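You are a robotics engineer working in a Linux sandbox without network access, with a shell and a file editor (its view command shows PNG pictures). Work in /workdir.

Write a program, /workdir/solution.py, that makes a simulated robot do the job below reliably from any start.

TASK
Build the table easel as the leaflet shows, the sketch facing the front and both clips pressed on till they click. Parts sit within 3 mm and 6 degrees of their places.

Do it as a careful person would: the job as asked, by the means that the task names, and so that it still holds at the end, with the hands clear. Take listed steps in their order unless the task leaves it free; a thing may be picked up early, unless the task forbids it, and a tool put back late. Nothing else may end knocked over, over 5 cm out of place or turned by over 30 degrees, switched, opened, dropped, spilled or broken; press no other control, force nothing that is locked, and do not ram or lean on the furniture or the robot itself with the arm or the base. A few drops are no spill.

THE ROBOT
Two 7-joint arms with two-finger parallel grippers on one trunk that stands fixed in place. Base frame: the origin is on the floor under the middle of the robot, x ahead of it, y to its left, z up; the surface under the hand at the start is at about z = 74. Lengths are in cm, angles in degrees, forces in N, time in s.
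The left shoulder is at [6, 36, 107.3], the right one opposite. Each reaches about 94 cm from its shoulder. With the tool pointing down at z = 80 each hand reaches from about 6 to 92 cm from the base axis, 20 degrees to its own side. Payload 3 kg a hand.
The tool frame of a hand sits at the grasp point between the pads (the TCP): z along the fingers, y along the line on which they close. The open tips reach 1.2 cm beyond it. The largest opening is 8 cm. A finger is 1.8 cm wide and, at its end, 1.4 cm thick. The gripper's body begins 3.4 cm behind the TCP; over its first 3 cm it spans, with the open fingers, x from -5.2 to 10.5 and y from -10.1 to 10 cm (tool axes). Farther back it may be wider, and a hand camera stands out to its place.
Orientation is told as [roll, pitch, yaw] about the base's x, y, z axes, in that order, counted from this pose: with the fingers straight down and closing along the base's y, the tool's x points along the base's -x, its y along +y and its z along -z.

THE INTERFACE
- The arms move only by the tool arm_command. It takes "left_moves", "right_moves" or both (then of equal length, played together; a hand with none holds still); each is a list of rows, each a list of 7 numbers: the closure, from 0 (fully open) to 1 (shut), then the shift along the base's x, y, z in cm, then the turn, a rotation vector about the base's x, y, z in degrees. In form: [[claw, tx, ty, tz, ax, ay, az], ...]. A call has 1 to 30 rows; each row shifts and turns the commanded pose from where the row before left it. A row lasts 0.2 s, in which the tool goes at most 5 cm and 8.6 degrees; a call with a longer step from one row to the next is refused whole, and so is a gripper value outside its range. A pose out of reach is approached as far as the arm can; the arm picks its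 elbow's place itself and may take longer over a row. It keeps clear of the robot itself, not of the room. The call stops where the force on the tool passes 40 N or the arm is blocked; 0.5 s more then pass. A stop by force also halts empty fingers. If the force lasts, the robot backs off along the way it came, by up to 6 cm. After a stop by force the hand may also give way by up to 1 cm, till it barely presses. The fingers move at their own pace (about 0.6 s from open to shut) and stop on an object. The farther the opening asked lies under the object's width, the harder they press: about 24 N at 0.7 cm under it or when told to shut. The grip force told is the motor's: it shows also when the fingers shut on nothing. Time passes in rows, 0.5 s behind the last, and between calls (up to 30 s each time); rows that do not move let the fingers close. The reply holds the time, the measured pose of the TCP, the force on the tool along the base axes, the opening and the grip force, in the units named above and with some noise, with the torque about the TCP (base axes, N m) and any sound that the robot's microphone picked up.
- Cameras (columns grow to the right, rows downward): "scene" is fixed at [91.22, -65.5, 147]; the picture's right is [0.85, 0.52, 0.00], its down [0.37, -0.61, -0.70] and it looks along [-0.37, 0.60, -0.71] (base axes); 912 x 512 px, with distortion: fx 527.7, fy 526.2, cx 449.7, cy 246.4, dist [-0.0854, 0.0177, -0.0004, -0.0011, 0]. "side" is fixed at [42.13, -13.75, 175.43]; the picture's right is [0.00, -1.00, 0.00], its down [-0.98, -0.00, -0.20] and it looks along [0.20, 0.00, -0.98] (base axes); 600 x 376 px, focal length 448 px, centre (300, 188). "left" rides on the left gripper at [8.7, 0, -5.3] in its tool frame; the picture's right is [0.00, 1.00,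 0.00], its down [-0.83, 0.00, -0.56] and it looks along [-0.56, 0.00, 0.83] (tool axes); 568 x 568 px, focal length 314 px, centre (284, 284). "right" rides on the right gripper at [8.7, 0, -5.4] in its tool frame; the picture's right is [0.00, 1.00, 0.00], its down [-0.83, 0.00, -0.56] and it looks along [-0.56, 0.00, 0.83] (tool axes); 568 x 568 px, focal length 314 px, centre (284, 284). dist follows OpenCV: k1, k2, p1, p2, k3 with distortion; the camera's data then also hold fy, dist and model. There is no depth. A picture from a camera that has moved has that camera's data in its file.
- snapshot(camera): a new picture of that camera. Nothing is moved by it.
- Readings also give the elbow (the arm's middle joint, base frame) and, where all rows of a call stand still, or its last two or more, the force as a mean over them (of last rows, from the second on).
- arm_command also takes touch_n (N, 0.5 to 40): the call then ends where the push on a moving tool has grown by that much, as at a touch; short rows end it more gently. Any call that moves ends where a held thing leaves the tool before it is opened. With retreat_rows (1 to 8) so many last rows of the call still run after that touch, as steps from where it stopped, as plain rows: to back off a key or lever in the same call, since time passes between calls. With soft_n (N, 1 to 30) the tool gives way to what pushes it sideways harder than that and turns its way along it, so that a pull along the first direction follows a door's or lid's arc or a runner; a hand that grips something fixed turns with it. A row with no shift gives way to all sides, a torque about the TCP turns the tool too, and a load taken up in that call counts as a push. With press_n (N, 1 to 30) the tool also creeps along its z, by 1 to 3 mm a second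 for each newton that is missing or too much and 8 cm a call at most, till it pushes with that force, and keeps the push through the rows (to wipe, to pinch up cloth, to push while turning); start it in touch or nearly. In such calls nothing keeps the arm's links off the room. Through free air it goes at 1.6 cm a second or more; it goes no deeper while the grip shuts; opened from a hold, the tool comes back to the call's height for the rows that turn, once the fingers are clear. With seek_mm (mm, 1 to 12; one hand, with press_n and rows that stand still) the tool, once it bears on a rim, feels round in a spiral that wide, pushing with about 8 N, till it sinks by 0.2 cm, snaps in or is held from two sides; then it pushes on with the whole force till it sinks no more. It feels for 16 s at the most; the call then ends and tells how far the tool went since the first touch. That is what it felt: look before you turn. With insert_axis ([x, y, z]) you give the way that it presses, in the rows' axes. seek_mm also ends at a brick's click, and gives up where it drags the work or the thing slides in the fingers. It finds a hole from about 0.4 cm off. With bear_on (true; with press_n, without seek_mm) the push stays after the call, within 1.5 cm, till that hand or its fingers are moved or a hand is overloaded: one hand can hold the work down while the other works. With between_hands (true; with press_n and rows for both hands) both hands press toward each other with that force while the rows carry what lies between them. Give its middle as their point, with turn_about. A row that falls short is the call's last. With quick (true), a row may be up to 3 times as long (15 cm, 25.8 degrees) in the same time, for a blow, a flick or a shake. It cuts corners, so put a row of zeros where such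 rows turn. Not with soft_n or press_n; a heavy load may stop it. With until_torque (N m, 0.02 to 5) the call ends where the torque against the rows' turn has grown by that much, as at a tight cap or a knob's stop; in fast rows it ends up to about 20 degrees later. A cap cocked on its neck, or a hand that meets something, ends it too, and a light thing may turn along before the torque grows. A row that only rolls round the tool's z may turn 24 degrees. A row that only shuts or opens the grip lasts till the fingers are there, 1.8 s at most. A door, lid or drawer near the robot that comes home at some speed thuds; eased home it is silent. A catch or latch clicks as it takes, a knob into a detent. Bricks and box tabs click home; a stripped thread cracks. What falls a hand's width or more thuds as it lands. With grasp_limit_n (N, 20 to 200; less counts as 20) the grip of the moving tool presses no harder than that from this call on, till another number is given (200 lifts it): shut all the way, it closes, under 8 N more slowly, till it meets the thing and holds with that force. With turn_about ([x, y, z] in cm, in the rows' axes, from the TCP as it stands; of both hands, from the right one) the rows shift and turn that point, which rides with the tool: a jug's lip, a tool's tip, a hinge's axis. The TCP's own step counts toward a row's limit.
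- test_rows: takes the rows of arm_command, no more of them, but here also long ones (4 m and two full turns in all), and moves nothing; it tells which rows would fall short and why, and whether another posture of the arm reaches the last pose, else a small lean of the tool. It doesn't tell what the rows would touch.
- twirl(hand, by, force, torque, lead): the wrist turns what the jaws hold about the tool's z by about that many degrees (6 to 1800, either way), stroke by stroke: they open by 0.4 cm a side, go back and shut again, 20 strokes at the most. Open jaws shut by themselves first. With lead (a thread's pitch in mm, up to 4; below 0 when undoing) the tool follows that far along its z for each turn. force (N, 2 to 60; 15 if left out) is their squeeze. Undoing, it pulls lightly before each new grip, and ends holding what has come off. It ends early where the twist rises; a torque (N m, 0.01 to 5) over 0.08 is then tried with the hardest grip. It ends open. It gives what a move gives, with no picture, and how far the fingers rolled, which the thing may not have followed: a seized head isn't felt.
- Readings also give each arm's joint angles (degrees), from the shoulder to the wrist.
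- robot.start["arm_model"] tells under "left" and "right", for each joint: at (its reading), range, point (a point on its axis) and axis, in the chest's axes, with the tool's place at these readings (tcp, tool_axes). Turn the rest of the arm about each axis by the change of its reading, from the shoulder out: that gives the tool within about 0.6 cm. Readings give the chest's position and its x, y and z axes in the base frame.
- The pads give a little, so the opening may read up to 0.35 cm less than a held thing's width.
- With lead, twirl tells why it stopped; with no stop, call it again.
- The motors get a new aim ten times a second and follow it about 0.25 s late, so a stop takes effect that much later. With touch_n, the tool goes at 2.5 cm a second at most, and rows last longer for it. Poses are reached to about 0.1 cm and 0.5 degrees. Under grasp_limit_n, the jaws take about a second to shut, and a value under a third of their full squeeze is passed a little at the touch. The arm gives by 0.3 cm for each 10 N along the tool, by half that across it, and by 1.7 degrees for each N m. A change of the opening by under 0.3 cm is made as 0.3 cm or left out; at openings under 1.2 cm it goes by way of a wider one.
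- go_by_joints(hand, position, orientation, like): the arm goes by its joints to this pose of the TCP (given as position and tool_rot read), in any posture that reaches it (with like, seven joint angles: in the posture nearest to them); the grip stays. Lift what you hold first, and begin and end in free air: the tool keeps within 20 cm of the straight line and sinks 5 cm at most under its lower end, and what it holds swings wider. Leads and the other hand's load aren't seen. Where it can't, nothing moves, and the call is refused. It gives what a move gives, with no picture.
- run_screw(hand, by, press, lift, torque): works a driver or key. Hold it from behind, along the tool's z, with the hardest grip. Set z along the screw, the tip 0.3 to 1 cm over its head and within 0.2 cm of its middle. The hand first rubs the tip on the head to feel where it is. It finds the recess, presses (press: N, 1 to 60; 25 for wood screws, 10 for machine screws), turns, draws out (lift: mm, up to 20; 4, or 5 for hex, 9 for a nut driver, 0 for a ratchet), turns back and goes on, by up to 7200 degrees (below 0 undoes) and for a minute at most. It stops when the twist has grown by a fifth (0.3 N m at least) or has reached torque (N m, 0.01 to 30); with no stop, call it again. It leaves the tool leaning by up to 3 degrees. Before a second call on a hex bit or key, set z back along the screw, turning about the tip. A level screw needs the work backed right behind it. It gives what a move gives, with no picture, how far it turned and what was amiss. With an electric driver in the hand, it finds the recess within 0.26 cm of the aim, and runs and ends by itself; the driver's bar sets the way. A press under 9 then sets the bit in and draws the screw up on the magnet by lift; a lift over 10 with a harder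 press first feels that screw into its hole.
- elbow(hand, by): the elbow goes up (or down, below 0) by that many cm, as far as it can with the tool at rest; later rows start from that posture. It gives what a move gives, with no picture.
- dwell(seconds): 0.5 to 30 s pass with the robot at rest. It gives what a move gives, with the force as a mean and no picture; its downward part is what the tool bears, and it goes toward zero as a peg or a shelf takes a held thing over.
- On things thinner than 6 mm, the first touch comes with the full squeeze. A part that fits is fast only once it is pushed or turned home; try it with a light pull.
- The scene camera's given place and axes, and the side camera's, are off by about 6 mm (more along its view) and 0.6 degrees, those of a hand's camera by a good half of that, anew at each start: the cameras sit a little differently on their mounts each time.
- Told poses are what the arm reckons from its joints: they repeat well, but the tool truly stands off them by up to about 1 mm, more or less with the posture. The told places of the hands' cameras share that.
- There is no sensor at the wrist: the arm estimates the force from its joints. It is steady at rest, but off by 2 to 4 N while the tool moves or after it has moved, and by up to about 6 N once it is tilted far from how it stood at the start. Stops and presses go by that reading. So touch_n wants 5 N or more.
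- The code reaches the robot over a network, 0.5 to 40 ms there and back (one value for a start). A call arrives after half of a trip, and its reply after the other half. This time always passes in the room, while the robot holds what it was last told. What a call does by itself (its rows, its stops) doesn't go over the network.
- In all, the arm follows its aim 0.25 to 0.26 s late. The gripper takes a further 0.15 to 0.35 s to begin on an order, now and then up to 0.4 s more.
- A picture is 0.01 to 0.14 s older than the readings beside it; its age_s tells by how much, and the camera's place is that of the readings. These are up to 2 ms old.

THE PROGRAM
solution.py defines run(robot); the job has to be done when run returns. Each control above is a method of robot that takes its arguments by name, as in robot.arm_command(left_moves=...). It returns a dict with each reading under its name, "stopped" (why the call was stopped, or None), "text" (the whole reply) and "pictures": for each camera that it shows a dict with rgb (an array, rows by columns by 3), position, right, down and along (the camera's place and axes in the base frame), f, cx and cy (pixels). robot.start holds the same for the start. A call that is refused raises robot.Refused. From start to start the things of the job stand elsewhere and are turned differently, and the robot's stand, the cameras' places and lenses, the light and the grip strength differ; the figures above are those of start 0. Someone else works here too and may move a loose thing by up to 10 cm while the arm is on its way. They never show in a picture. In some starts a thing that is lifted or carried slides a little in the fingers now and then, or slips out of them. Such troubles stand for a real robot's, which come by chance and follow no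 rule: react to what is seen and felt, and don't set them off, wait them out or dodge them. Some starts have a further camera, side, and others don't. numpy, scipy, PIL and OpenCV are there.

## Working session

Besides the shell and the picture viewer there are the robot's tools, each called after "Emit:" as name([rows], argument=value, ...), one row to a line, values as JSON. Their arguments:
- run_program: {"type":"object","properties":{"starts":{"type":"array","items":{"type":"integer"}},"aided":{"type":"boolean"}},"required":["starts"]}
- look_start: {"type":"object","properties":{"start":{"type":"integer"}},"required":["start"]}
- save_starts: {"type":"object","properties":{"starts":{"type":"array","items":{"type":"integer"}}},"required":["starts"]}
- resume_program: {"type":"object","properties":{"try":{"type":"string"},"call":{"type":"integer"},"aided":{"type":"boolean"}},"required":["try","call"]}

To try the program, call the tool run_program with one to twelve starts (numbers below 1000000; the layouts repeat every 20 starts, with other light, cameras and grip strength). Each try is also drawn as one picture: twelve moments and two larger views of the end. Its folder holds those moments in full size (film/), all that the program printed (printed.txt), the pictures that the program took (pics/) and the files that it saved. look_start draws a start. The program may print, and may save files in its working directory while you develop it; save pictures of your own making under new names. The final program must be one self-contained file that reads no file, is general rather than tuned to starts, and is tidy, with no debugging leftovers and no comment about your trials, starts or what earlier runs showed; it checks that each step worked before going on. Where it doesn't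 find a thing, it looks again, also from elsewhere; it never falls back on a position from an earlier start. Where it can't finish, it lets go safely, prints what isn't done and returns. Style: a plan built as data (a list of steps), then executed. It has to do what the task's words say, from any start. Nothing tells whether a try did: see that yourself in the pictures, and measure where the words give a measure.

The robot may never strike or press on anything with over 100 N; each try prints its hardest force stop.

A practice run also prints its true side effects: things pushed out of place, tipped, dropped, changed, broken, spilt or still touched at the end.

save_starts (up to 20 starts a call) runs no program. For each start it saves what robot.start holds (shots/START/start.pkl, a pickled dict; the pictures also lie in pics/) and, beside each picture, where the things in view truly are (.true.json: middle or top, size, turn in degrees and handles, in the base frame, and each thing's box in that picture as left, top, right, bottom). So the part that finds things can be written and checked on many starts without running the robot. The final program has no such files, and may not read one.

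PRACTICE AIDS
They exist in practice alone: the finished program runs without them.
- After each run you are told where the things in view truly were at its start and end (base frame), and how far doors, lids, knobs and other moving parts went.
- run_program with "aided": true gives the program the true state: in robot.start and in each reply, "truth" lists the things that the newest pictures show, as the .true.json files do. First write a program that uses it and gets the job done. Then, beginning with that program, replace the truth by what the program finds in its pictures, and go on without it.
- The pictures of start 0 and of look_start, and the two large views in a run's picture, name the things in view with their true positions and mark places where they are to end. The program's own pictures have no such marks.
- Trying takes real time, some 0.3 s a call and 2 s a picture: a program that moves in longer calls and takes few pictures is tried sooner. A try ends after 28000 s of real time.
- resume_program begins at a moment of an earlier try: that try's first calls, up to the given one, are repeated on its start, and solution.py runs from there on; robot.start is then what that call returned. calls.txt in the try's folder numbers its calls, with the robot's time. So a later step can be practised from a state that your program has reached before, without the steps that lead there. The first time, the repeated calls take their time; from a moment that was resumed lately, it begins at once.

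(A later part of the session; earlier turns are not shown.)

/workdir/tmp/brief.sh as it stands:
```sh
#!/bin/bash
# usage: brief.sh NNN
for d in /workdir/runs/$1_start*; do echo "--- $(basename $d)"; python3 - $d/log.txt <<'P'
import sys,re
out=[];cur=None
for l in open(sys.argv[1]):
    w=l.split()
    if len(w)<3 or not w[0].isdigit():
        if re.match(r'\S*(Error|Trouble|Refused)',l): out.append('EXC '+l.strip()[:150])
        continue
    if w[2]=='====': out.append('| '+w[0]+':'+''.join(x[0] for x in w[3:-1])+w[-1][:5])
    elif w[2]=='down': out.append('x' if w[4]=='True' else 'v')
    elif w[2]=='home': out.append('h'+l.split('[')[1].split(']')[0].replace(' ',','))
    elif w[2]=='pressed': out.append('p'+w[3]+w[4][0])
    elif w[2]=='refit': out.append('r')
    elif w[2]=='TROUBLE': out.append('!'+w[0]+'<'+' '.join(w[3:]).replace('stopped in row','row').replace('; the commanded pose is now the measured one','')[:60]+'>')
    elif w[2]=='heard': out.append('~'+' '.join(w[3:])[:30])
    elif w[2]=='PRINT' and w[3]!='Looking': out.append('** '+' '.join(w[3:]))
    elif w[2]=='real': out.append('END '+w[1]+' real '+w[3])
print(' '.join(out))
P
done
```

Emit:
run_program(starts=[56,57,58,59,60,61,62,63,64,65,66,67], aided=true)

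```text
start 56: the program ran to its end; ended at 656 s after 506 calls; force stops 0; side effects: none; picture: runs/038_start56/film.png
truly, at the start (base frame, cm): easel base middle [56.5, 10.1, 75.0], turned -50.0 degrees; easel side middle [57.5, 38.5, 82.1], turned -90.0 degrees; easel side middle [57.5, 30.5, 82.1], turned -90.0 degrees; cross rail middle [59.7, 43.8, 75.4], turned -178.0 degrees; cross rail middle [35.8, 32.1, 75.4], turned 76.0 degrees; pencil ledge middle [34.9, 9.9, 75.1], turned -82.0 degrees; drawing board middle [65.5, -19.1, 82.2], turned -89.0 degrees; stump cup middle [49.9, -9.0, 77.0], turned -46.0 degrees; board clip middle [58.2, -15.2, 77.9], turned -89.0 degrees; board clip middle [58.4, -23.2, 77.9], turned -89.0 degrees; board holder middle [61.5, -19.2, 76.0], turned -89.0 degrees; slotted rack middle [52.5, 34.5, 74.9], turned -90.0 degrees; eraser pack middle [62.0, -37.0, 74.9], turned -83.0 degrees; easel leaflet middle [86.0, 3.2, 87.3], turned -94.0 degrees; brown mailer left inner wall middle [44.6, -41.6, 74.1], turned to 0.0 degrees (shut 90.0, open 0.0); brown mailer left back ear middle [53.0, -47.9, 74.1], turned to 0.0 degrees (shut 90.0, open 0.0)
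truly, at the end (base frame, cm): easel base middle [56.5, 10.0, 75.0], turned -50.0 degrees; easel side middle [51.0, 16.5, 82.3], turned -50.0 degrees; easel side middle [58.8, 7.4, 82.3], turned -50.0 degrees; cross rail middle [56.6, 13.3, 88.4], turned 130.0 degrees; cross rail middle [58.5, 15.0, 78.0], turned 130.0 degrees; pencil ledge middle [51.8, 9.4, 78.9], turned -50.0 degrees; drawing board middle [54.4, 11.5, 86.8], turned -50.0 degrees; stump cup middle [64.7, 5.0, 77.8], turned 41.0 degrees; board clip middle [52.7, 17.3, 93.5], turned -49.0 degrees; board clip middle [59.8, 8.9, 93.5], turned -50.0 degrees; slotted rack middle [52.5, 34.5, 74.9], turned -90.0 degrees; brown mailer left inner wall middle [44.6, -41.6, 74.1], turned to 0.0 degrees (shut 90.0, open 0.0); board holder middle [61.5, -19.2, 76.0], turned -89.0 degrees; brown mailer left wall top middle [44.6, -44.5, 74.1], turned to 0.0 degrees (shut 90.0, open 0.0); eraser pack middle [62.0, -37.0, 74.9], turned -83.0 degrees; brown mailer left outer wall middle [44.6, -47.5, 74.1], turned to -0.0 degrees (shut 90.0, open 0.0)
truly, parts that move: brown mailer left inner wall turns from 90 (shut) to 0 (open) degrees: 0 at the start, 0 to 0 on the way, 0 at the end; brown mailer left back ear turns from 90 (shut) to 0 (open) degrees: 0 at the start, 0 to 0 on the way, 0 at the end; brown mailer left wall top turns from 90 (shut) to 0 (open) degrees: 0 at the start, 0 to 0 on the way, 0 at the end; brown mailer left outer wall turns from 90 (shut) to 0 (open) degrees: -0 at the start, -0 to -0 on the way, -0 at the end; brown mailer left lid wing turns from 90 (shut) to 0 (open) degrees: 0 at the start, 0 to 0 on the way, 0 at the end; brown mailer front wall turns from 90 (shut) to 0 (open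) degrees: 0 at the start, 0 to 0 on the way, 0 at the end; brown mailer left front ear turns from 90 (shut) to 0 (open) degrees: -0 at the start, -0 to -0 on the way, -0 at the end; brown mailer right front ear turns from 90 (shut) to 0 (open) degrees: -0 at the start, -0 to -0 on the way, -0 at the end
The easel is built.

start 57: the program ran to its end; ended at 660 s after 495 calls; force stops 0; side effects: none; picture: runs/038_start57/film.png
truly, at the start (base frame, cm): easel base middle [63.1, 0.3, 75.0], turned -87.0 degrees; easel side middle [68.9, 29.2, 82.1], turned -89.0 degrees; easel side middle [69.1, 21.2, 82.1], turned -89.0 degrees; cross rail middle [45.7, 22.6, 75.4], turned -99.0 degrees; cross rail middle [54.0, 24.8, 76.2], turned -89.0 degrees; pencil ledge middle [41.5, -1.2, 75.1], turned 96.0 degrees; drawing board middle [66.2, -26.7, 82.2], turned -86.0 degrees; stump cup middle [48.6, -0.9, 77.0], turned -173.0 degrees; board clip middle [58.7, -23.2, 77.9], turned -86.0 degrees; board clip middle [59.3, -31.2, 77.9], turned -86.0 degrees; slotted rack middle [64.0, 25.0, 74.9], turned -89.0 degrees; board holder middle [62.2, -26.9, 76.0], turned -86.0 degrees; brown mailer left inner wall middle [54.6, -51.6, 74.1], turned to 0.0 degrees (shut 90.0, open 0.0); easel leaflet middle [89.9, 13.3, 87.3], turned -89.0 degrees; brown mailer left wall top middle [54.6, -54.5, 74.1], turned to 0.0 degrees (shut 90.0, open 0.0); eraser pack middle [72.0, -47.0, 74.9], turned -83.0 degrees
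truly, at the end (base frame, cm): easel base middle [63.1, 0.3, 75.0], turned -87.0 degrees; easel side middle [62.6, 8.8, 82.3], turned -87.0 degrees; easel side middle [63.2, -3.3, 82.3], turned -87.0 degrees; cross rail middle [67.7, 3.0, 78.0], turned -87.0 degrees; cross rail middle [65.1, 2.9, 88.4], turned -87.0 degrees; pencil ledge middle [58.9, 2.5, 78.9], turned -87.0 degrees; drawing board middle [62.3, 2.8, 86.8], turned -87.0 degrees; stump cup middle [66.6, -8.7, 77.8], turned -87.0 degrees; board clip middle [64.4, 8.4, 93.5], turned -87.0 degrees; board clip middle [65.0, -2.5, 93.5], turned -87.0 degrees; board holder middle [62.2, -26.9, 76.0], turned -86.0 degrees; slotted rack middle [64.0, 25.0, 74.9], turned -89.0 degrees
truly, parts that move: brown mailer left inner wall turns from 90 (shut) to 0 (open) degrees: 0 at the start, 0 to 0 on the way, 0 at the end; brown mailer left wall top turns from 90 (shut) to 0 (open) degrees: 0 at the start, 0 to 0 on the way, 0 at the end; brown mailer left outer wall turns from 90 (shut) to 0 (open) degrees: -0 at the start, -0 to -0 on the way, -0 at the end; brown mailer left front ear turns from 90 (shut) to 0 (open) degrees: -0 at the start, -0 to -0 on the way, -0 at the end; brown mailer front wall turns from 90 (shut) to 0 (open) degrees: 0 at the start, 0 to 0 on the way, 0 at the end; brown mailer left back ear turns from 90 (shut) to 0 (open) degrees: 0 at the start, 0 to 0 on the way, 0 at the end
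The easel is built.

start 58: the program ran to its end; ended at 714 s after 523 calls; force stops 0; side effects: none; picture: runs/038_start58/film.png
truly, at the start (base frame, cm): easel base middle [59.2, 1.6, 75.0], turned -177.0 degrees; easel side middle [65.9, 28.3, 82.1], turned -84.0 degrees; easel side middle [66.7, 20.4, 82.1], turned -84.0 degrees; cross rail middle [56.4, 23.3, 76.2], turned -84.0 degrees; cross rail middle [42.0, 22.1, 75.4], turned 113.0 degrees; pencil ledge middle [40.7, -1.9, 75.1], turned -100.0 degrees; drawing board middle [69.2, -19.9, 82.2], turned -93.0 degrees; stump cup middle [40.1, -29.5, 77.0], turned -37.0 degrees; board clip middle [62.3, -15.5, 77.9], turned -93.0 degrees; board clip middle [61.8, -23.5, 77.9], turned -93.0 degrees; slotted rack middle [61.3, 23.8, 74.9], turned -84.0 degrees; board holder middle [65.2, -19.7, 76.0], turned -93.0 degrees; eraser pack middle [67.0, -47.0, 74.9], turned -83.0 degrees; brown mailer left inner wall middle [49.6, -51.6, 74.1], turned to 0.0 degrees (shut 90.0, open 0.0); brown mailer left wall top middle [49.6, -54.5, 74.1], turned to 0.0 degrees (shut 90.0, open 0.0)
truly, at the end (base frame, cm): easel base middle [59.2, 1.7, 75.0], turned -177.0 degrees; easel side middle [67.7, 2.2, 82.3], turned -177.0 degrees; easel side middle [55.7, 1.5, 82.3], turned -177.0 degrees; cross rail middle [61.8, -0.4, 88.4], turned -177.0 degrees; cross rail middle [62.0, -3.0, 78.0], turned -177.0 degrees; pencil ledge middle [61.4, 5.8, 78.9], turned -177.0 degrees; drawing board middle [61.7, 2.5, 86.8], turned -177.0 degrees; stump cup middle [50.1, -1.9, 77.8], turned 93.0 degrees; board clip middle [67.4, 0.3, 93.5], turned -177.0 degrees; board clip middle [56.4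, -0.3, 93.5], turned -177.0 degrees; slotted rack middle [61.3, 23.8, 74.9], turned -84.0 degrees; board holder middle [65.3, -19.7, 76.0], turned -93.0 degrees
truly, parts that move: brown mailer left inner wall turns from 90 (shut) to 0 (open) degrees: 0 at the start, 0 to 0 on the way, 0 at the end; brown mailer left wall top turns from 90 (shut) to 0 (open) degrees: 0 at the start, 0 to 0 on the way, 0 at the end; brown mailer left front ear turns from 90 (shut) to 0 (open) degrees: -0 at the start, -0 to -0 on the way, -0 at the end; brown mailer left outer wall turns from 90 (shut) to 0 (open) degrees: -0 at the start, -0 to -0 on the way, -0 at the end; brown mailer front wall turns from 90 (shut) to 0 (open) degrees: 0 at the start, 0 to 0 on the way, 0 at the end; brown mailer left back ear turns from 90 (shut) to 0 (open) degrees: 0 at the start, 0 to 0 on the way, 0 at the end; brown mailer left lid wing turns from 90 (shut) to 0 (open) degrees: 0 at the start, 0 to 0 on the way, 0 at the end
The easel is built.

start 59: the program ran to its end; ended at 1059 s after 714 calls; force stops 0; side effects: none; picture: runs/038_start59/film.png
truly, at the start (base frame, cm): easel base middle [46.7, -0.7, 75.0], turned -91.0 degrees; easel side middle [54.7, 27.2, 82.1], turned -91.0 degrees; easel side middle [54.5, 19.2, 82.1], turned -91.0 degrees; cross rail middle [44.6, 23.3, 76.2], turned -91.0 degrees; cross rail middle [33.2, 8.9, 75.4], turned -74.0 degrees; pencil ledge middle [36.0, -17.6, 75.1], turned -9.0 degrees; drawing board middle [60.1, -31.1, 82.2], turned -107.0 degrees; stump cup middle [29.5, -5.3, 77.0], turned -163.0 degrees; board clip middle [54.4, -25.1, 77.9], turned -107.0 degrees; board clip middle [52.0, -32.7,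 77.9], turned -107.0 degrees; easel leaflet middle [78.5, 2.9, 87.3], turned -87.0 degrees; slotted rack middle [49.6, 23.3, 74.9], turned -91.0 degrees; board holder middle [56.3, -29.9, 76.0], turned -107.0 degrees; eraser pack middle [57.0, -47.0, 74.9], turned -83.0 degrees; brown mailer left inner wall middle [39.6, -51.6, 74.1], turned to 0.0 degrees (shut 90.0, open 0.0); brown mailer left wall top middle [39.6, -54.5, 74.1], turned to 0.0 degrees (shut 90.0, open 0.0)
truly, at the end (base frame, cm): easel base middle [46.7, -0.7, 75.0], turned -91.0 degrees; easel side middle [46.8, 7.8, 82.3], turned -91.0 degrees; easel side middle [46.6, -4.2, 82.3], turned -91.0 degrees; cross rail middle [48.9, 1.7, 88.4], turned -91.0 degrees; cross rail middle [51.5, 1.7, 78.0], turned -91.0 degrees; pencil ledge middle [42.7, 1.8, 78.9], turned -91.0 degrees; drawing board middle [46.1, 1.8, 86.8], turned -91.0 degrees; stump cup middle [49.6, -10.0, 77.8], turned 89.0 degrees; board clip middle [48.6, 7.2, 93.5], turned -91.0 degrees; board clip middle [48.4, -3.8, 93.5], turned -91.0 degrees; slotted rack middle [49.6, 23.3, 74.9], turned -91.0 degrees; board holder middle [56.3, -29.9, 76.0], turned -108.0 degrees
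truly, parts that move: brown mailer left inner wall turns from 90 (shut) to 0 (open) degrees: 0 at the start, 0 to 0 on the way, 0 at the end; brown mailer left wall top turns from 90 (shut) to 0 (open) degrees: 0 at the start, 0 to 0 on the way, 0 at the end; brown mailer left outer wall turns from 90 (shut) to 0 (open) degrees: -0 at the start, -0 to -0 on the way, -0 at the end; brown mailer left front ear turns from 90 (shut) to 0 (open) degrees: -0 at the start, -0 to -0 on the way, -0 at the end; brown mailer left back ear turns from 90 (shut) to 0 (open) degrees: 0 at the start, 0 to 0 on the way, 0 at the end; brown mailer left lid wing turns from 90 (shut) to 0 (open) degrees: 0 at the start, 0 to 0 on the way, 0 at the end
The easel is built.

start 60: the program ran to its end; ended at 690 s after 504 calls; force stops 0; side effects: none; picture: runs/038_start60/film.png
truly, at the start (base frame, cm): easel base middle [58.1, -7.3, 75.0], turned -90.0 degrees; easel side middle [69.9, 24.7, 82.1], turned -85.0 degrees; easel side middle [70.6, 16.7, 82.1], turned -85.0 degrees; cross rail middle [46.0, 14.5, 75.4], turned -108.0 degrees; cross rail middle [65.1, 7.4, 75.4], turned 6.0 degrees; pencil ledge middle [46.8, -13.2, 75.1], turned 94.0 degrees; drawing board middle [72.6, -37.3, 82.2], turned -98.0 degrees; stump cup middle [53.0, -28.1, 77.0], turned 114.0 degrees; board clip middle [66.1, -32.3, 77.9], turned -98.0 degrees; board clip middle [64.9, -40.2, 77.9], turned -98.0 degrees; slotted rack middle [65.3, 20.2, 74.9], turned -85.0 degrees; board holder middle [68.6, -36.7, 76.0], turned -98.0 degrees; brown mailer left inner wall middle [54.6, -56.6, 74.1], turned to 0.0 degrees (shut 90.0, open 0.0); brown mailer left wall top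 middle [54.6, -59.5, 74.1], turned to 0.0 degrees (shut 90.0, open 0.0)
truly, at the end (base frame, cm): easel base middle [58.1, -7.3, 75.0], turned -90.0 degrees; easel side middle [58.1, 1.2, 82.3], turned -90.0 degrees; easel side middle [58.0, -10.8, 82.3], turned -90.0 degrees; cross rail middle [62.9, -4.8, 78.0], turned -90.0 degrees; cross rail middle [60.3, -4.8, 88.4], turned 90.0 degrees; pencil ledge middle [54.0, -4.7, 78.9], turned -90.0 degrees; drawing board middle [57.4, -4.7, 86.8], turned -90.0 degrees; stump cup middle [61.1, -16.5, 77.8], turned 89.0 degrees; board clip middle [59.9, 0.8, 93.5], turned -90.0 degrees; board clip middle [59.8, -10.2, 93.5], turned -90.0 degrees
truly, parts that move: brown mailer left inner wall turns from 90 (shut) to 0 (open) degrees: 0 at the start, 0 to 0 on the way, 0 at the end; brown mailer left wall top turns from 90 (shut) to 0 (open) degrees: 0 at the start, 0 to 0 on the way, 0 at the end; brown mailer left front ear turns from 90 (shut) to 0 (open) degrees: -0 at the start, -0 to -0 on the way, -0 at the end; brown mailer left outer wall turns from 90 (shut) to 0 (open) degrees: -0 at the start, -0 to -0 on the way, -0 at the end; brown mailer front wall turns from 90 (shut) to 0 (open) degrees: 0 at the start, 0 to 0 on the way, 0 at the end; brown mailer left back ear turns from 90 (shut) to 0 (open) degrees: 0 at the start, 0 to 0 on the way, 0 at the end; brown mailer left lid wing turns from 90 (shut) to 0 (open) degrees: 0 at the start, 0 to 0 on the way, 0 at the end
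The easel is built.

start 61: the program ran to its end; ended at 652 s after 506 calls; force stops 0; side effects: none; picture: runs/038_start61/film.png
truly, at the start (base frame, cm): easel base middle [56.3, 0.7, 75.0], turned -90.0 degrees; easel side middle [57.5, 28.5, 82.1], turned -90.0 degrees; easel side middle [57.5, 20.5, 82.1], turned -90.0 degrees; cross rail middle [37.1, 21.6, 75.4], turned 85.0 degrees; cross rail middle [69.5, 25.5, 75.4], turned -86.0 degrees; pencil ledge middle [39.9, -0.1, 75.1], turned 124.0 degrees; drawing board middle [67.6, -26.3, 82.2], turned -83.0 degrees; stump cup middle [48.7, -21.2, 77.0], turned -60.0 degrees; board clip middle [60.0, -23.1, 77.9], turned -83.0 degrees; board clip middle [60.9, -31.1, 77.9], turned -83.0 degrees; slotted rack middle [52.5, 24.5, 74.9], turned -90.0 degrees; board holder middle [63.6, -26.7, 76.0], turned -83.0 degrees; eraser pack middle [62.0, -47.0, 74.9], turned -83.0 degrees; brown mailer left inner wall middle [44.6, -51.6, 74.1], turned to 0.0 degrees (shut 90.0, open 0.0); easel leaflet middle [83.1, 1.2, 87.3], turned -93.0 degrees
truly, at the end (base frame, cm): easel base middle [56.3, 0.7, 75.0], turned -90.0 degrees; easel side middle [56.1, 9.2, 82.3], turned -90.0 degrees; easel side middle [56.2, -2.9, 82.3], turned -90.0 degrees; cross rail middle [58.4, 3.2, 88.4], turned 90.0 degrees; cross rail middle [61.0, 3.1, 78.0], turned -90.0 degrees; pencil ledge middle [52.2, 3.1, 78.9], turned -90.0 degrees; drawing board middle [55.6, 3.2, 86.8], turned -90.0 degrees; stump cup middle [59.4, -8.6, 77.8], turned -90.0 degrees; board clip middle [58.0, 8.7, 93.5], turned -90.0 degrees; board clip middle [58.0, -2.3, 93.5], turned -89.0 degrees; slotted rack middle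 [52.5, 24.5, 74.9], turned -90.0 degrees; board holder middle [63.5, -26.7, 76.0], turned -83.0 degrees
truly, parts that move: brown mailer left inner wall turns from 90 (shut) to 0 (open) degrees: 0 at the start, 0 to 0 on the way, 0 at the end; brown mailer left front ear turns from 90 (shut) to 0 (open) degrees: -0 at the start, -0 to -0 on the way, -0 at the end; brown mailer left wall top turns from 90 (shut) to 0 (open) degrees: 0 at the start, 0 to 0 on the way, 0 at the end; brown mailer left outer wall turns from 90 (shut) to 0 (open) degrees: -0 at the start, -0 to -0 on the way, -0 at the end; brown mailer front wall turns from 90 (shut) to 0 (open) degrees: 0 at the start, 0 to 0 on the way, 0 at the end; brown mailer left lid wing turns from 90 (shut) to 0 (open) degrees: 0 at the start, 0 to 0 on the way, 0 at the end; brown mailer left back ear turns from 90 (shut) to 0 (open) degrees: 0 at the start, 0 to 0 on the way, 0 at the end
The easel is built.

start 62: the program ran to its end; ended at 592 s after 451 calls; force stops 0; side effects: none; picture: runs/038_start62/film.png
truly, at the start (base frame, cm): easel base middle [67.9, 4.7, 75.0], turned -92.0 degrees; easel side middle [60.1, 34.2, 82.1], turned -94.0 degrees; easel side middle [59.6, 26.2, 82.1], turned -94.0 degrees; cross rail middle [43.4, 9.0, 75.4], turned -47.0 degrees; cross rail middle [54.1, 2.9, 75.4], turned -94.0 degrees; pencil ledge middle [45.7, -24.9, 75.1], turned -33.0 degrees; drawing board middle [67.4, -23.0, 82.2], turned -89.0 degrees; stump cup middle [86.6, -20.9, 77.0], turned -7.0 degrees; board clip middle [60.2, -19.1, 77.9], turned -89.0 degrees; board clip middle [60.3, -27.1, 77.9], turned -89.0 degrees; board holder middle [63.4, -23.0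, 76.0], turned -89.0 degrees; slotted rack middle [54.9, 30.5, 74.9], turned -94.0 degrees; eraser pack middle [67.0, -42.0, 74.9], turned -83.0 degrees; brown mailer left inner wall middle [49.6, -46.6, 74.1], turned to 0.0 degrees (shut 90.0, open 0.0); brown mailer left wall top middle [49.6, -49.5, 74.1], turned to 0.0 degrees (shut 90.0, open 0.0); brown mailer left outer wall middle [49.6, -52.5, 74.1], turned to -0.0 degrees (shut 90.0, open 0.0)
truly, at the end (base frame, cm): easel base middle [67.9, 4.7, 75.0], turned -92.0 degrees; easel side middle [68.1, 13.2, 82.3], turned -92.0 degrees; easel side middle [67.7, 1.2, 82.3], turned -92.0 degrees; cross rail middle [70.2, 7.1, 88.4], turned -92.0 degrees; cross rail middle [72.7, 7.0, 78.0], turned -92.0 degrees; pencil ledge middle [64.0, 7.3, 78.9], turned -92.0 degrees; drawing board middle [67.3, 7.2, 86.8], turned -92.0 degrees; stump cup middle [70.7, -4.5, 77.8], turned 88.0 degrees; board clip middle [69.9, 12.6, 93.5], turned -92.0 degrees; board clip middle [69.6, 1.6, 93.5], turned -92.0 degrees; slotted rack middle [54.9, 30.5, 74.9], turned -94.0 degrees; board holder middle [63.4, -23.0, 76.0], turned -90.0 degrees; brown mailer left inner wall middle [49.6, -46.6, 74.1], turned to 0.0 degrees (shut 90.0, open 0.0)
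truly, parts that move: brown mailer left inner wall turns from 90 (shut) to 0 (open) degrees: 0 at the start, 0 to 0 on the way, 0 at the end; brown mailer left wall top turns from 90 (shut) to 0 (open) degrees: 0 at the start, 0 to 0 on the way, 0 at the end; brown mailer left outer wall turns from 90 (shut) to 0 (open) degrees: -0 at the start, -0 to -0 on the way, -0 at the end; brown mailer left back ear turns from 90 (shut) to 0 (open) degrees: 0 at the start, 0 to 0 on the way, 0 at the end; brown mailer left front ear turns from 90 (shut) to 0 (open) degrees: -0 at the start, -0 to -0 on the way, -0 at the end; brown mailer front wall turns from 90 (shut) to 0 (open) degrees: 0 at the start, 0 to 0 on the way, 0 at the end; brown mailer left lid wing turns from 90 (shut) to 0 (open) degrees: 0 at the start, 0 to 0 on the way, 0 at the end
The easel is built.

start 63: the program ran to its end; ended at 2294 s after 1095 calls; force stops 0; side effects: ez clip0 on the floor; picture: runs/038_start63/film.png
truly, at the start (base frame, cm): easel base middle [65.5, 0.0, 75.0], turned -90.0 degrees; easel side middle [74.5, 26.9, 82.1], turned -98.0 degrees; easel side middle [73.4, 19.0, 82.1], turned -98.0 degrees; cross rail middle [50.6, 16.2, 74.4], turned -91.0 degrees; cross rail middle [54.3, 20.9, 74.4], turned 87.0 degrees; pencil ledge middle [61.3, -27.6, 75.1], turned 91.0 degrees; drawing board middle [81.4, -29.4, 82.2], turned -93.0 degrees; stump cup middle [85.9, 1.8, 77.0], turned 13.0 degrees; board clip middle [74.4, -25.1, 77.9], turned -93.0 degrees; board clip middle [74.0, -33.1, 77.9], turned -93.0 degrees; slotted rack middle [69.0, 23.6, 74.9], turned -98.0 degrees; brown mailer left inner wall middle [59.6, -51.6, 74.1], turned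 to 0.0 degrees (shut 90.0, open 0.0); board holder middle [77.4, -29.2, 76.0], turned -93.0 degrees; brown mailer left wall top middle [59.6, -54.5, 74.1], turned to 0.0 degrees (shut 90.0, open 0.0); brown mailer left front ear middle [51.1, -57.9, 74.1], turned to -0.0 degrees (shut 90.0, open 0.0); brown mailer left outer wall middle [59.6, -57.5, 74.1], turned to -0.0 degrees (shut 90.0, open 0.0)
truly, at the end (base frame, cm): easel base middle [65.5, 0.0, 75.0], turned -90.0 degrees; easel side middle [65.4, 8.5, 82.3], turned -90.0 degrees; easel side middle [65.5, -3.5, 82.3], turned -90.0 degrees; cross rail middle [70.3, 2.5, 78.0], turned 90.0 degrees; cross rail middle [67.7, 2.5, 88.4], turned -90.0 degrees; pencil ledge middle [61.5, 2.5, 78.9], turned -89.0 degrees; drawing board middle [64.9, 2.5, 86.8], turned -89.0 degrees; stump cup middle [85.9, 1.8, 77.0], turned 13.0 degrees; board clip middle [-62.5, -83.4, 0.6], turned 111.0 degrees; board clip middle [67.2, 8.0, 93.5], turned -89.0 degrees
truly, parts that move: brown mailer left inner wall turns from 90 (shut) to 0 (open) degrees: 0 at the start, 0 to 0 on the way, 0 at the end; brown mailer left wall top turns from 90 (shut) to 0 (open) degrees: 0 at the start, 0 to 0 on the way, 0 at the end; brown mailer left front ear turns from 90 (shut) to 0 (open) degrees: -0 at the start, -0 to -0 on the way, -0 at the end; brown mailer left outer wall turns from 90 (shut) to 0 (open) degrees: -0 at the start, -0 to -0 on the way, -0 at the end; brown mailer front wall turns from 90 (shut) to 0 (open) degrees: 0 at the start, 0 to 0 on the way, 0 at the end; brown mailer left back ear turns from 90 (shut) to 0 (open) degrees: 0 at the start, 0 to 0 on the way, 0 at the end; brown mailer left lid wing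 turns from 90 (shut) to 0 (open) degrees: 0 at the start, 0 to 0 on the way, 0 at the end
Not done: right clip, cup.

start 64: the program ran to its end; ended at 641 s after 514 calls; force stops 0; side effects: none; picture: runs/038_start64/film.png
truly, at the start (base frame, cm): easel base middle [52.0, 10.3, 75.0], turned 2.0 degrees; easel side middle [60.2, 36.0, 82.1], turned -83.0 degrees; easel side middle [61.2, 28.1, 82.1], turned -83.0 degrees; cross rail middle [39.4, 27.8, 75.4], turned 84.0 degrees; cross rail middle [45.9, 30.2, 76.2], turned -83.0 degrees; pencil ledge middle [43.0, -3.6, 75.1], turned 9.0 degrees; drawing board middle [61.2, -21.7, 82.2], turned -98.0 degrees; stump cup middle [69.1, 7.4, 77.0], turned -131.0 degrees; board clip middle [54.7, -16.7, 77.9], turned -98.0 degrees; board clip middle [53.5, -24.7, 77.9], turned -98.0 degrees; slotted rack middle [55.8, 31.4, 74.9], turned -83.0 degrees; board holder middle [57.2, -21.2, 76.0], turned -98.0 degrees; eraser pack middle [62.0, -37.0, 74.9], turned -83.0 degrees; easel leaflet middle [86.0, 21.0, 87.3], turned -95.0 degrees
truly, at the end (base frame, cm): easel base middle [52.0, 10.3, 75.0], turned 2.0 degrees; easel side middle [55.5, 10.4, 82.3], turned 2.0 degrees; easel side middle [43.5, 10.0, 82.3], turned 2.0 degrees; cross rail middle [49.4, 12.4, 88.4], turned -178.0 degrees; cross rail middle [49.4, 15.0, 78.0], turned -178.0 degrees; pencil ledge middle [49.6, 6.2, 78.9], turned 2.0 degrees; drawing board middle [49.6, 9.6, 86.8], turned 2.0 degrees; stump cup middle [61.1, 13.5, 77.8], turned -179.0 degrees; board clip middle [44.0, 11.9, 93.5], turned 1.0 degrees; board clip middle [55.0, 12.2, 93.5], turned -179.0 degrees; slotted rack middle [55.8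, 31.4, 74.9], turned -83.0 degrees; board holder middle [57.2, -21.2, 76.0], turned -98.0 degrees; brown mailer left inner wall middle [44.6, -41.6, 74.1], turned to 0.0 degrees (shut 90.0, open 0.0); brown mailer left wall top middle [44.6, -44.5, 74.1], turned to 0.0 degrees (shut 90.0, open 0.0); eraser pack middle [62.0, -37.0, 74.9], turned -83.0 degrees; brown mailer left outer wall middle [44.6, -47.5, 74.1], turned to -0.0 degrees (shut 90.0, open 0.0)
truly, parts that move: brown mailer left inner wall turns from 90 (shut) to 0 (open) degrees: 0 at the start, 0 to 0 on the way, 0 at the end; brown mailer left wall top turns from 90 (shut) to 0 (open) degrees: 0 at the start, 0 to 0 on the way, 0 at the end; brown mailer left outer wall turns from 90 (shut) to 0 (open) degrees: -0 at the start, -0 to -0 on the way, -0 at the end; brown mailer left lid wing turns from 90 (shut) to 0 (open) degrees: 0 at the start, 0 to 0 on the way, 0 at the end; brown mailer front wall turns from 90 (shut) to 0 (open) degrees: 0 at the start, 0 to 0 on the way, 0 at the end; brown mailer left front ear turns from 90 (shut) to 0 (open) degrees: -0 at the start, -0 to -0 on the way, -0 at the end; brown mailer left back ear turns from 90 (shut) to 0 (open) degrees: 0 at the start, 0 to 0 on the way, 0 at the end; brown mailer right front ear turns from 90 (shut) to 0 (open) degrees: -0 at the start, -0 to -0 on the way, -0 at the end
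The easel is built.

start 65: the program ran to its end; ended at 881 s after 467 calls; force stops 0; side effects: none; picture: runs/038_start65/film.png
truly, at the start (base frame, cm): easel base middle [43.6, 7.3, 75.0], turned -90.0 degrees; easel side middle [52.5, 33.5, 82.1], turned -90.0 degrees; easel side middle [52.5, 25.5, 82.1], turned -90.0 degrees; cross rail middle [61.1, 12.1, 75.4], turned -118.0 degrees; cross rail middle [28.6, 28.9, 75.4], turned 82.0 degrees; pencil ledge middle [31.5, 8.0, 75.1], turned -90.0 degrees; drawing board middle [50.1, -22.1, 82.2], turned -115.0 degrees; stump cup middle [30.8, -14.5, 77.0], turned -38.0 degrees; board clip middle [45.3, -15.4, 77.9], turned -115.0 degrees; board clip middle [41.9, -22.7, 77.9], turned -115.0 degrees; slotted rack middle [47.5, 29.5, 74.9], turned -90.0 degrees; board holder middle [46.5, -20.4, 76.0], turned -115.0 degrees; eraser pack middle [57.0, -42.0, 74.9], turned -83.0 degrees; easel leaflet middle [76.9, 7.9, 87.3], turned -90.0 degrees; brown mailer left inner wall middle [39.6, -46.6, 74.1], turned to 0.0 degrees (shut 90.0, open 0.0)
truly, at the end (base frame, cm): easel base middle [43.6, 7.3, 75.0], turned -90.0 degrees; easel side middle [43.5, 15.8, 82.3], turned -90.0 degrees; easel side middle [43.6, 3.8, 82.3], turned -90.0 degrees; cross rail middle [48.3, 9.8, 78.0], turned 90.0 degrees; cross rail middle [45.7, 9.8, 88.4], turned 90.0 degrees; pencil ledge middle [39.6, 9.7, 78.9], turned -89.0 degrees; drawing board middle [36.0, -47.4, 74.6], turned 180.0 degrees; stump cup middle [30.8, -14.5, 77.0], turned -38.0 degrees; board clip middle [45.8, -15.7, 77.9], turned -115.0 degrees; board clip middle [42.4, -22.9, 77.9], turned -115.0 degrees; slotted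 rack middle [47.5, 29.5, 74.9], turned -90.0 degrees; board holder middle [46.9, -20.6, 76.0], turned -115.0 degrees; eraser pack middle [57.0, -42.0, 74.9], turned -83.0 degrees
truly, parts that move: brown mailer left inner wall turns from 90 (shut) to 0 (open) degrees: 0 at the start, 0 to 0 on the way, -0 at the end; brown mailer left wall top turns from 90 (shut) to 0 (open) degrees: 0 at the start, 0 to 0 on the way, 0 at the end; brown mailer left back ear turns from 90 (shut) to 0 (open) degrees: 0 at the start, 0 to 0 on the way, 0 at the end; brown mailer left outer wall turns from 90 (shut) to 0 (open) degrees: -0 at the start, -0 to -0 on the way, -0 at the end; brown mailer left front ear turns from 90 (shut) to 0 (open) degrees: -0 at the start, -0 to -0 on the way, -0 at the end; brown mailer front wall turns from 90 (shut) to 0 (open) degrees: 0 at the start, 0 to 0 on the way, 0 at the end; brown mailer left lid wing turns from 90 (shut) to 0 (open) degrees: 0 at the start, 0 to 0 on the way, 0 at the end
Not done: board, left clip, right clip, cup.

start 66: the program ran to its end; ended at 784 s after 562 calls; force stops 0; side effects: none; picture: runs/038_start66/film.png
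truly, at the start (base frame, cm): easel base middle [54.5, 10.6, 75.0], turned -83.0 degrees; easel side middle [59.1, 37.6, 82.1], turned -90.0 degrees; easel side middle [59.1, 29.6, 82.1], turned -90.0 degrees; cross rail middle [49.1, 33.7, 76.2], turned -90.0 degrees; cross rail middle [37.1, 32.5, 75.4], turned -87.0 degrees; pencil ledge middle [40.2, 1.3, 75.1], turned -100.0 degrees; drawing board middle [71.3, -15.9, 82.2], turned -102.0 degrees; stump cup middle [67.7, 15.0, 77.0], turned 48.0 degrees; board clip middle [65.0, -10.6, 77.9], turned -102.0 degrees; board clip middle [63.4, -18.4, 77.9], turned -102.0 degrees; board holder middle [67.4, -15.1, 76.0], turned -102.0 degrees; slotted rack middle [54.1, 33.6, 74.9], turned -90.0 degrees; eraser pack middle [67.0, -37.0, 74.9], turned -83.0 degrees; brown mailer left inner wall middle [49.6, -41.6, 74.1], turned to 0.0 degrees (shut 90.0, open 0.0); easel leaflet middle [86.4, 20.4, 87.3], turned -82.0 degrees; brown mailer left wall top middle [49.6, -44.5, 74.1], turned to 0.0 degrees (shut 90.0, open 0.0)
truly, at the end (base frame, cm): easel base middle [54.5, 10.6, 75.0], turned -83.0 degrees; easel side middle [53.4, 19.0, 82.3], turned -83.0 degrees; easel side middle [54.8, 7.1, 82.3], turned -83.0 degrees; cross rail middle [58.9, 13.6, 78.0], turned 97.0 degrees; cross rail middle [56.3, 13.3, 88.4], turned -83.0 degrees; pencil ledge middle [50.1, 12.6, 78.9], turned -83.0 degrees; drawing board middle [53.5, 13.0, 86.8], turned -83.0 degrees; stump cup middle [58.6, 1.8, 77.8], turned -174.0 degrees; board clip middle [55.3, 18.8, 93.5], turned -83.0 degrees; board clip middle [56.6, 7.8, 93.5], turned -83.0 degrees; slotted rack middle [54.1, 33.6, 74.9], turned -90.0 degrees; brown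 mailer left inner wall middle [49.6, -41.6, 74.1], turned to 0.0 degrees (shut 90.0, open 0.0); brown mailer left wall top middle [49.6, -44.5, 74.1], turned to 0.0 degrees (shut 90.0, open 0.0)
truly, parts that move: brown mailer left inner wall turns from 90 (shut) to 0 (open) degrees: 0 at the start, 0 to 0 on the way, 0 at the end; brown mailer left wall top turns from 90 (shut) to 0 (open) degrees: 0 at the start, 0 to 0 on the way, 0 at the end; brown mailer left outer wall turns from 90 (shut) to 0 (open) degrees: -0 at the start, -0 to -0 on the way, -0 at the end; brown mailer left front ear turns from 90 (shut) to 0 (open) degrees: -0 at the start, -0 to -0 on the way, -0 at the end; brown mailer left back ear turns from 90 (shut) to 0 (open) degrees: 0 at the start, 0 to 0 on the way, 0 at the end; brown mailer front wall turns from 90 (shut) to 0 (open) degrees: 0 at the start, 0 to 0 on the way, 0 at the end; brown mailer right front ear turns from 90 (shut) to 0 (open) degrees: -0 at the start, -0 to -0 on the way, -0 at the end; brown mailer left lid wing turns from 90 (shut) to 0 (open) degrees: 0 at the start, 0 to 0 on the way, 0 at the end
The easel is built.

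start 67: the program ran to its end; ended at 738 s after 549 calls; force stops 0; side effects: none; picture: runs/038_start67/film.png
truly, at the start (base frame, cm): easel base middle [49.0, 6.9, 75.0], turned -15.0 degrees; easel side middle [49.7, 34.5, 82.1], turned -91.0 degrees; easel side middle [49.5, 26.5, 82.1], turned -91.0 degrees; cross rail middle [39.6, 30.8, 76.2], turned -91.0 degrees; cross rail middle [27.6, 25.1, 75.4], turned -86.0 degrees; pencil ledge middle [29.3, 5.0, 75.1], turned -91.0 degrees; drawing board middle [57.4, -15.3, 82.2], turned -62.0 degrees; stump cup middle [29.2, -12.8, 77.0], turned 65.0 degrees; board clip middle [49.2, -15.2, 77.9], turned -62.0 degrees; board clip middle [53.0, -22.2, 77.9], turned -62.0 degrees; easel leaflet middle [76.7, 3.5, 87.3], turned -87.0 degrees; slotted rack middle [44.6, 30.6, 74.9], turned -91.0 degrees; board holder middle [53.9, -17.2, 76.0], turned -62.0 degrees; eraser pack middle [57.0, -42.0, 74.9], turned -83.0 degrees
truly, at the end (base frame, cm): easel base middle [49.0, 6.9, 75.0], turned -15.0 degrees; easel side middle [40.8, 9.1, 82.3], turned -15.0 degrees; easel side middle [52.4, 6.0, 82.3], turned -15.0 degrees; cross rail middle [47.8, 12.2, 78.0], turned -15.0 degrees; cross rail middle [47.2, 9.6, 88.4], turned 165.0 degrees; pencil ledge middle [45.6, 3.7, 78.9], turned -15.0 degrees; drawing board middle [46.6, 6.9, 86.8], turned -15.0 degrees; stump cup middle [58.8, 7.5, 77.8], turned 165.0 degrees; board clip middle [41.9, 10.7, 93.5], turned -15.0 degrees; board clip middle [52.6, 7.8, 93.5], turned -15.0 degrees; slotted rack middle [44.6, 30.6, 74.9], turned -91.0 degrees; board holder middle [53.9, -17.2, 76.0], turned -62.0 degrees; eraser pack middle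 [57.0, -42.0, 74.9], turned -83.0 degrees; brown mailer left inner wall middle [39.6, -46.6, 74.1], turned to 0.0 degrees (shut 90.0, open 0.0)
truly, parts that move: brown mailer left inner wall turns from 90 (shut) to 0 (open) degrees: 0 at the start, 0 to 0 on the way, 0 at the end; brown mailer left wall top turns from 90 (shut) to 0 (open) degrees: 0 at the start, 0 to 0 on the way, 0 at the end; brown mailer left back ear turns from 90 (shut) to 0 (open) degrees: 0 at the start, 0 to 0 on the way, 0 at the end; brown mailer left outer wall turns from 90 (shut) to 0 (open) degrees: -0 at the start, -0 to -0 on the way, -0 at the end; brown mailer left front ear turns from 90 (shut) to 0 (open) degrees: -0 at the start, -0 to -0 on the way, -0 at the end; brown mailer front wall turns from 90 (shut) to 0 (open) degrees: 0 at the start, 0 to 0 on the way, 0 at the end; brown mailer left lid wing turns from 90 (shut) to 0 (open) degrees: 0 at the start, 0 to 0 on the way, 0 at the end
The easel is built.
```

```bash
cd /workdir && tmp/brief.sh 038 | sed 's/ h[-0-9.,]*//g; s/~snap //g' | grep -A1 -E "start(58|59|63|65|66|67)"; grep -h TRUE runs/038_start*/log.txt | cut -c1-330
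```

```text
--- 038_start58
| 20:rside r v | 58:lside v | 96:lrail v v v v v | 157:trail v v v v | 213:ledge v v | 256:board r v | 295:lclip v v p18T | 340:rclip r v v r p18T | 397:cup !411<row 19 (rightand): theeld thing left the tool> | 444:cup | 472:cup v ** The easel is built. END 714s real 1444.7
--- 038_start59
| 20:rside v | 59:lside v | 97:lrail v v v v | 153:trail v v v v v v v v r v | 238:ledge !244<the part is not where it was> | 276:ledge !291<row 4 (leftand): theeld thing left the tool> | 324:ledge r v v | 370:board v | 408:lclip r v v p18T r | 459:rclip v v x x x x x v p18T r | 557:cup | 586:cup v | 634:cup | 662:cup v ** The easel is built. END 1059s real 1891.4
--
--- 038_start63
| 20:rside v | 59:lside v | 97:lrail | 126:lrail v v v v | 168:trail | 198:trail v v v v | 242:ledge r v v r x v | 299:board r v | 338:lclip !350<there is no clear way for the rightand> | 362:lclip !364<there is no clear way for the rightand> | 374:lclip ~thud !378<row 13 (rightand): theeld thing left the tool> ~thud | 442:lclip !452<there is no clear way for the rightand> | 474:lclip !474<there is no clear way for the rightand> | 494:lclip | 504:lclip v v v p18T | 555:rclip !555<the clip is not to be seen> | 597:rclip !597<the clip is not to be seen> | 635:rclip !635<the clip is not to be seen> | 673:rclip !673<the clip is not to be seen> | 711:rclip !711<the clip is not to be seen> | 749:rclip !749<the clip is not to be seen> | 787:rclip !787<the clip is not to be seen> | 825:rclip !825<the clip is not to be seen> | 863:rclip !863<the clip is not to be seen> | 901:rclip !901<the clip is not to be seen> | 939:rclip !939<the clip is not to be seen> | 977:rclip !977<the clip is not to be seen> | 1015:rclip !1015<the clip is not to be seen> | 1053:rclip !1053<the clip is not to be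 seen> ** Not done: right clip, cup. END 2294s real 3694.68
--
--- 038_start65
| 20:rside v | 59:lside v | 97:lrail r v v v v v | 158:trail r v v v x v r | 221:ledge v v | 265:board r !280<there is no room for theand at the seat> | 293:board !301<the part is not where it was> | 315:board !315<no grip leads from where the board is to its seat> | 327:board !327<no grip leads from where the board is to its seat> | 339:board !339<no grip leads from where the board is to its seat> | 351:board !351<no grip leads from where the board is to its seat> | 363:board !363<no grip leads from where the board is to its seat> | 375:board !375<no grip leads from where the board is to its seat> | 387:board !387<no grip leads from where the board is to its seat> | 399:board !399<no grip leads from where the board is to its seat> | 411:board !411<no grip leads from where the board is to its seat> | 423:board !423<no grip leads from where the board is to its seat> | 435:board !435<no grip leads from where the board is to its seat> | 447:board !447<no grip leads from where the board is to its seat> ** Not done: board, left clip, right clip, cup. END 881s real 1826.33
--- 038_start66
| 20:rside r r v | 59:lside v | 97:lrail v v v v | 154:trail v v v v | 209:ledge v x v | 265:board r v | 304:lclip r v v x x x x x v p18T | 390:rclip r v v p18T | 435:cup !449<row 5 (leftand): theeld thing left the tool> | 480:cup | 510:cup v ** The easel is built. END 784s real 1497.14
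--- 038_start67
| 20:rside r v | 59:lside v | 97:lrail !111<row 4 (rightand): theeld thing left the tool> | 141:lrail r x v v v v | 204:trail | 233:trail v v v v v | 283:ledge v v v | 333:board v | 372:lclip v v v r v p18T r | 435:rclip r v v p18T | 486:cup r v ** The easel is built. END 738s real 1372.3
506 656s TRUE les [-0.01 0.01 0] ris [-0.03 0.11 0] lor [-0.03 -0.03 -0.02] tor [0.05 0.05 -0.01] lel [-0.07 -0.01 -0.04] bob [0 -0.12 -0.04] lec [-0.03 0.09 -0.05] ric [-0.03 0.1 -0.05] cuc [-0.09 0.06 -0.01]
495 660s TRUE les [0.01 0.01 0.02] ris [0.12 -0.07 -0.01] lor [0.07 -0.04 -0.01] tor [0.05 0 0] lel [0.08 -0.1 -0.03] bob [-0.01 -0.14 -0.03] lec [0.04 0.04 -0.03] ric [-0.05 0.03 -0.06] cuc [-0.01 0 -0.04]
523 714s TRUE les [-0.01 -0.02 0.01] ris [0.01 0 0] lor [-0.03 0.05 0] tor [0.04 0.04 0] lel [0.08 -0.02 -0.05] bob [-0.03 -0.18 -0.04] lec [-0.09 0.08 -0.03] ric [-0.07 0.06 -0.04] cuc [0.09 0.08 -0.01]
714 1059s TRUE les [0 -0.05 0] ris [0 -0.05 0] lor [0.02 -0.04 0.01] tor [0.06 -0.06 0] lel [0.06 -0.1 -0.06] bob [0.01 -0.18 -0.04] lec [0.07 -0.03 -0.04] ric [0.07 -0.06 -0.04] cuc [0.05 0.04 0.01]
504 690s TRUE les [0.02 -0.05 0.02] ris [0.02 -0.06 -0.01] lor [-0.03 -0.01 0] tor [0.02 0 0] lel [-0.06 -0.16 -0.04] bob [-0.07 -0.23 -0.03] lec [-0.07 -0.02 -0.03] ric [-0.07 -0.04 -0.05] cuc [-0.01 0.07 -0.02]
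506 652s TRUE les [0.01 -0.1 0.01] ris [0.11 -0.09 0] lor [0.14 -0.06 -0.02] tor [0.03 -0.02 -0.01] lel [0.07 -0.11 -0.03] bob [0.01 -0.15 -0.04] lec [0.04 0.07 -0.04] ric [0.04 -0.02 -0.05] cuc [0.13 0.05 -0.02]
451 592s TRUE les [0.01 -0.02 0.02] ris [0.02 -0.02 -0.01] lor [0.05 -0.05 -0.03] tor [0.05 0.13 -0.01] lel [0.04 0 -0.01] bob [0.05 -0.11 -0.03] lec [0.08 0.1 -0.04] ric [0.08 0.17 -0.06] cuc [-0.09 0.14 -0.04]
1095 2294s TRUE les [-0.03 -0.05 -0.03] ris [-0.03 0.05 0.01] lor [-0.01 0.02 -0.04] tor [-0.05 0.08 -0.02] lel [-0.02 -0.02 -0.03] bob [-0.04 -0.05 -0.05] lec [-0.06 0.03 -0.08] ric [-11.06 0.03 -0.08] cuc [-11.01 17.42 -0.93]
514 641s TRUE les [0.02 -0.09 0.02] ris [0.02 0.05 -0.01] lor [0.01 -0.03 -0.01] tor [-0.02 0 0] lel [0.02 -0.08 -0.03] bob [0.12 -0.13 -0.03] lec [0.08 0.06 -0.03] ric [0.09 0.12 -0.06] cuc [-0.02 0.02 -0.03]
467 881s TRUE les [0.03 -0.11 0.03] ris [0.03 0 -0.01] lor [0.01 -0.1 0.01] tor [0.05 -0.11 0.01] lel [0.12 -0.05 -0.04] bob [65.92 -7.11 20.33] lec [31.01 0.43 -15.72] ric [20.01 0.43 -15.72] cuc [12.62 -15.79 -0.89]
562 784s TRUE les [0.03 -0.1 0.01] ris [0.02 -0.11 0] lor [0.04 -0.08 0] tor [0.04 -0.09 0] lel [0 -0.18 -0.05] bob [0.01 -0.23 -0.04] lec [-0.04 -0.01 -0.04] ric [0.04 -0.01 -0.04] cuc [0.02 0.05 -0.01]
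549 738s TRUE les [-0.02 0 -0.03] ris [-0.01 0.02 0.01] lor [-0.05 0.01 -0.01] tor [0.01 -0.05 -0.01] lel [0.03 -0.02 -0.06] bob [0.14 -0.14 -0.05] lec [0.09 0.05 -0.07] ric [0.17 0.03 -0.03] cuc [0.09 0.13 0.03]
```

```bash
cd /workdir && awk '$1>=338 && $1<=510' runs/038_start63/log.txt | grep -v "seated\|seeking" | cut -c1-220; cat tmp/calls.py
```

```text
338 455s measure si 0.97/122 si 0.91/94 ra 1.00/183 ra 0.90/184 le 0.89/348 ba 0.77/308 [-0.03 0.04 -0.07]
338 455s released 0.9 [0.03 0 -0.06 -0.01 -0.1 -0.04]
338 455s ==== left clip
338 455s way left clip put in right [0 0 2] 1.3 23.55 [66.77 7.99 92.36] None
343 464s relocate clip 0.87 0.95 85 (0.95 [0.9 0.97 0.94]) [0 -0.08 -0.01] [-1.61 0.01 0.76]
346 467s relocate clip 0.75 0.81 110 (0.81 [0.68 0.91 0.59]) [-0.09 0.01 0.04] [-0.16 0.01 0.29]
348 470s gripped 1.25 40.5 [2.3 -0.1 -0.2]
350 472s PRINT Looking again, because there is no clear way for the right hand.
350 472s TROUBLE there is no clear way for the right hand
362 489s measure si 0.78/67 si 0.90/30 ra 0.85/54 ra 0.87/15 le 0.84/194 bo 0.89/735 ba 0.84/456 [0 0.01 0.01]
362 489s ==== left clip
362 489s way left clip put in right [0 0 2] 1.3 23.78 [66.82 8.04 92.28] None
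364 494s PRINT Looking again, because there is no clear way for the right hand.
364 494s TROUBLE there is no clear way for the right hand
374 507s measure si 0.84/64 si 0.87/31 ra 0.85/54 ra 0.80/15 le 0.86/182 bo 0.91/743 ba 0.85/458 [-0.02 0.04 0]
374 507s ==== left clip
374 507s way left clip set down right [0 0 2] 1.3 15 [46.8 3.2 74] None
378 516s heard thud
378 516s PRINT Looking again, because stopped in row 13 (right hand): the held thing left the tool; the commanded pose is now the measured one.
378 516s TROUBLE stopped in row 13 (right hand): the held thing left the tool; the commanded pose is now the measured one
379 516s heard thud
411 558s measure si 0.81/80 si 0.90/154 ra 0.92/182 ra 0.81/48 le 0.88/440 bo 0.87/1279 ba 0.89/1412 [0 -0.01 -0.02]
442 642s ==== left clip
442 642s way left clip put in right [0 0 2] 1.3 23.76 [66.83 8.1 92.31] None
445 657s relocate clip 0.88 0.93 67 (0.93 [0.81 0.99 0.82]) [-0.07 -0.01 -0.01] [-0.69 0.02 0.55]
448 660s relocate clip 0.75 0.83 111 (0.83 [0.76 0.89 0.7]) [-0.01 -0.1 0.07] [-1.24 0.02 -0.48]
450 662s gripped 1.25 39.8 [0.1 -0.4 -0.3]
452 664s PRINT Looking again, because there is no clear way for the right hand.
452 664s TROUBLE there is no clear way for the right hand
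464 681s measure si 0.81/67 si 0.93/30 ra 0.83/54 ra 0.73/15 le 0.85/184 bo 0.90/749 ba 0.84/458 [-0.02 0.01 0.03]
474 723s ==== left clip
474 723s way left clip put in right [0 0 2] 1.3 23.78 [66.84 8.03 92.25] None
474 723s PRINT Looking again, because there is no clear way for the right hand.
474 723s TROUBLE there is no clear way for the right hand
484 744s measure si 0.77/64 si 0.83/30 ra 0.85/53 ra 0.60/15 le 0.84/193 bo 0.88/751 ba 0.84/456 [-0.05 0.01 -0.01]
494 785s ==== left clip
494 785s way left clip set down right [0 0 2] 1.3 15 [47.2 0.4 74] None
504 808s relocate clip 0.98 1 74 (1 [1 1 1]) [-0.06 0.06 -0.01] [-0.01 0.01 0.08]
504 808s ==== left clip
504 808s way left clip put in left [0 0 2] 1.3 18.67 [66.82 8.04 92.23] None
509 821s relocate clip 0.98 1 69 (1 [1 1 1]) [0.09 0.06 -0.01] [-0.14 -0.03 -0.85]
import sys,pickle
d=pickle.load(open(sys.argv[1]+'/spy.pkl','rb'))
a,b=int(sys.argv[2]),int(sys.argv[3])
for n,name,k,o in d['calls']:
    if a<=n<=b and name=='arm_command':
        kk={x:(len(y) if isinstance(y,list) else y) for x,y in k.items()}
        print(n,name,kk)
        if len(sys.argv)>4: print(o['text']); print([x for x in o])
        else:
            h='left' if 'left_moves' in k else 'right'
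            print('   ',o['t'],o[h+'_position'],o[h+'_tool_rot'],'F',o[h+'_wrist_force'],'T',o[h+'_torque'],'gap',o[h+'_finger_gap'],o[h+'_grip_force'],o['stopped'])
```

```bash
cd /workdir && awk '$1>=265 && $1<=316' runs/038_start65/log.txt | grep -v "seated" | cut -c1-250
```

```text
265 356s measure si 0.89/131 si 0.94/218 ra 0.99/307 ra 0.98/192 ba 0.82/496 [0.11 0.07 0.05]
265 356s released 0.87 [0.03 -0.05 -0.02 0.21 -0.11 0.52]
265 356s ==== board
265 356s way board put in right [0 0 13.3] 0.6 18.85 [40.52 9.71 79.56] None
270 366s relocate board 0.98 0.9 203 (0.9 [0.87 0.91 0.86]) [0.04 0.29 0.02] [1.05 0.07 0.02]
273 370s relocate board 0.79 0.59 251 (0.59 [0.4 0.63 0.47]) [-0.03 0.43 0] [1.64 -0.01 0.05]
275 372s gripped 0.59 41 [-1.3 -1.7 -1.2]
280 378s measure si 0.92/65 si 0.82/57 ra 1.00/65 ra 0.93/123 le 0.00/0 ba 0.89/98
280 378s refit board 0.52 (0.93 176) [-0.17 -0.1 -0.4] [2.16 20.56 0.46]
280 378s measure si 0.00/0 si 0.00/4 ra 0.00/0 ra 0.00/0 le 0.86/29 ba 0.49/79 bo 0.93/194
280 378s at [10.1] [[4.33 -2.53]] 0
280 378s PRINT Looking again, because there is no room for the hand at the seat.
280 378s TROUBLE there is no room for the hand at the seat
293 400s measure si 0.93/245 si 0.88/203 ra 0.96/310 ra 0.95/469 le 0.90/479 ba 0.89/411 [0.03 -0.02 0.01]
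293 400s ==== board
293 400s way board hand over right [0.12 -0.1 12.85] 0.6 34.65 [57.68 -0.8 80.33] [-8.3 0 13.3]
301 423s relocate board 0.99 0.84 253 (0.89 [0.81 0.9 0.64]) [-0.71 -0.78 0.04] [-2.74 7.22 -1.88]
301 423s PRINT Looking again, because the part is not where it was.
301 423s TROUBLE the part is not where it was
315 447s measure si 0.95/245 si 0.88/218 ra 0.98/320 ra 0.96/496 le 0.95/512 ba 0.90/423 [-0.04 -0.04 0.02]
315 447s ==== board
315 447s PRINT Looking again, because no grip leads from where the board is to its seat.
315 447s TROUBLE no grip leads from where the board is to its seat
```

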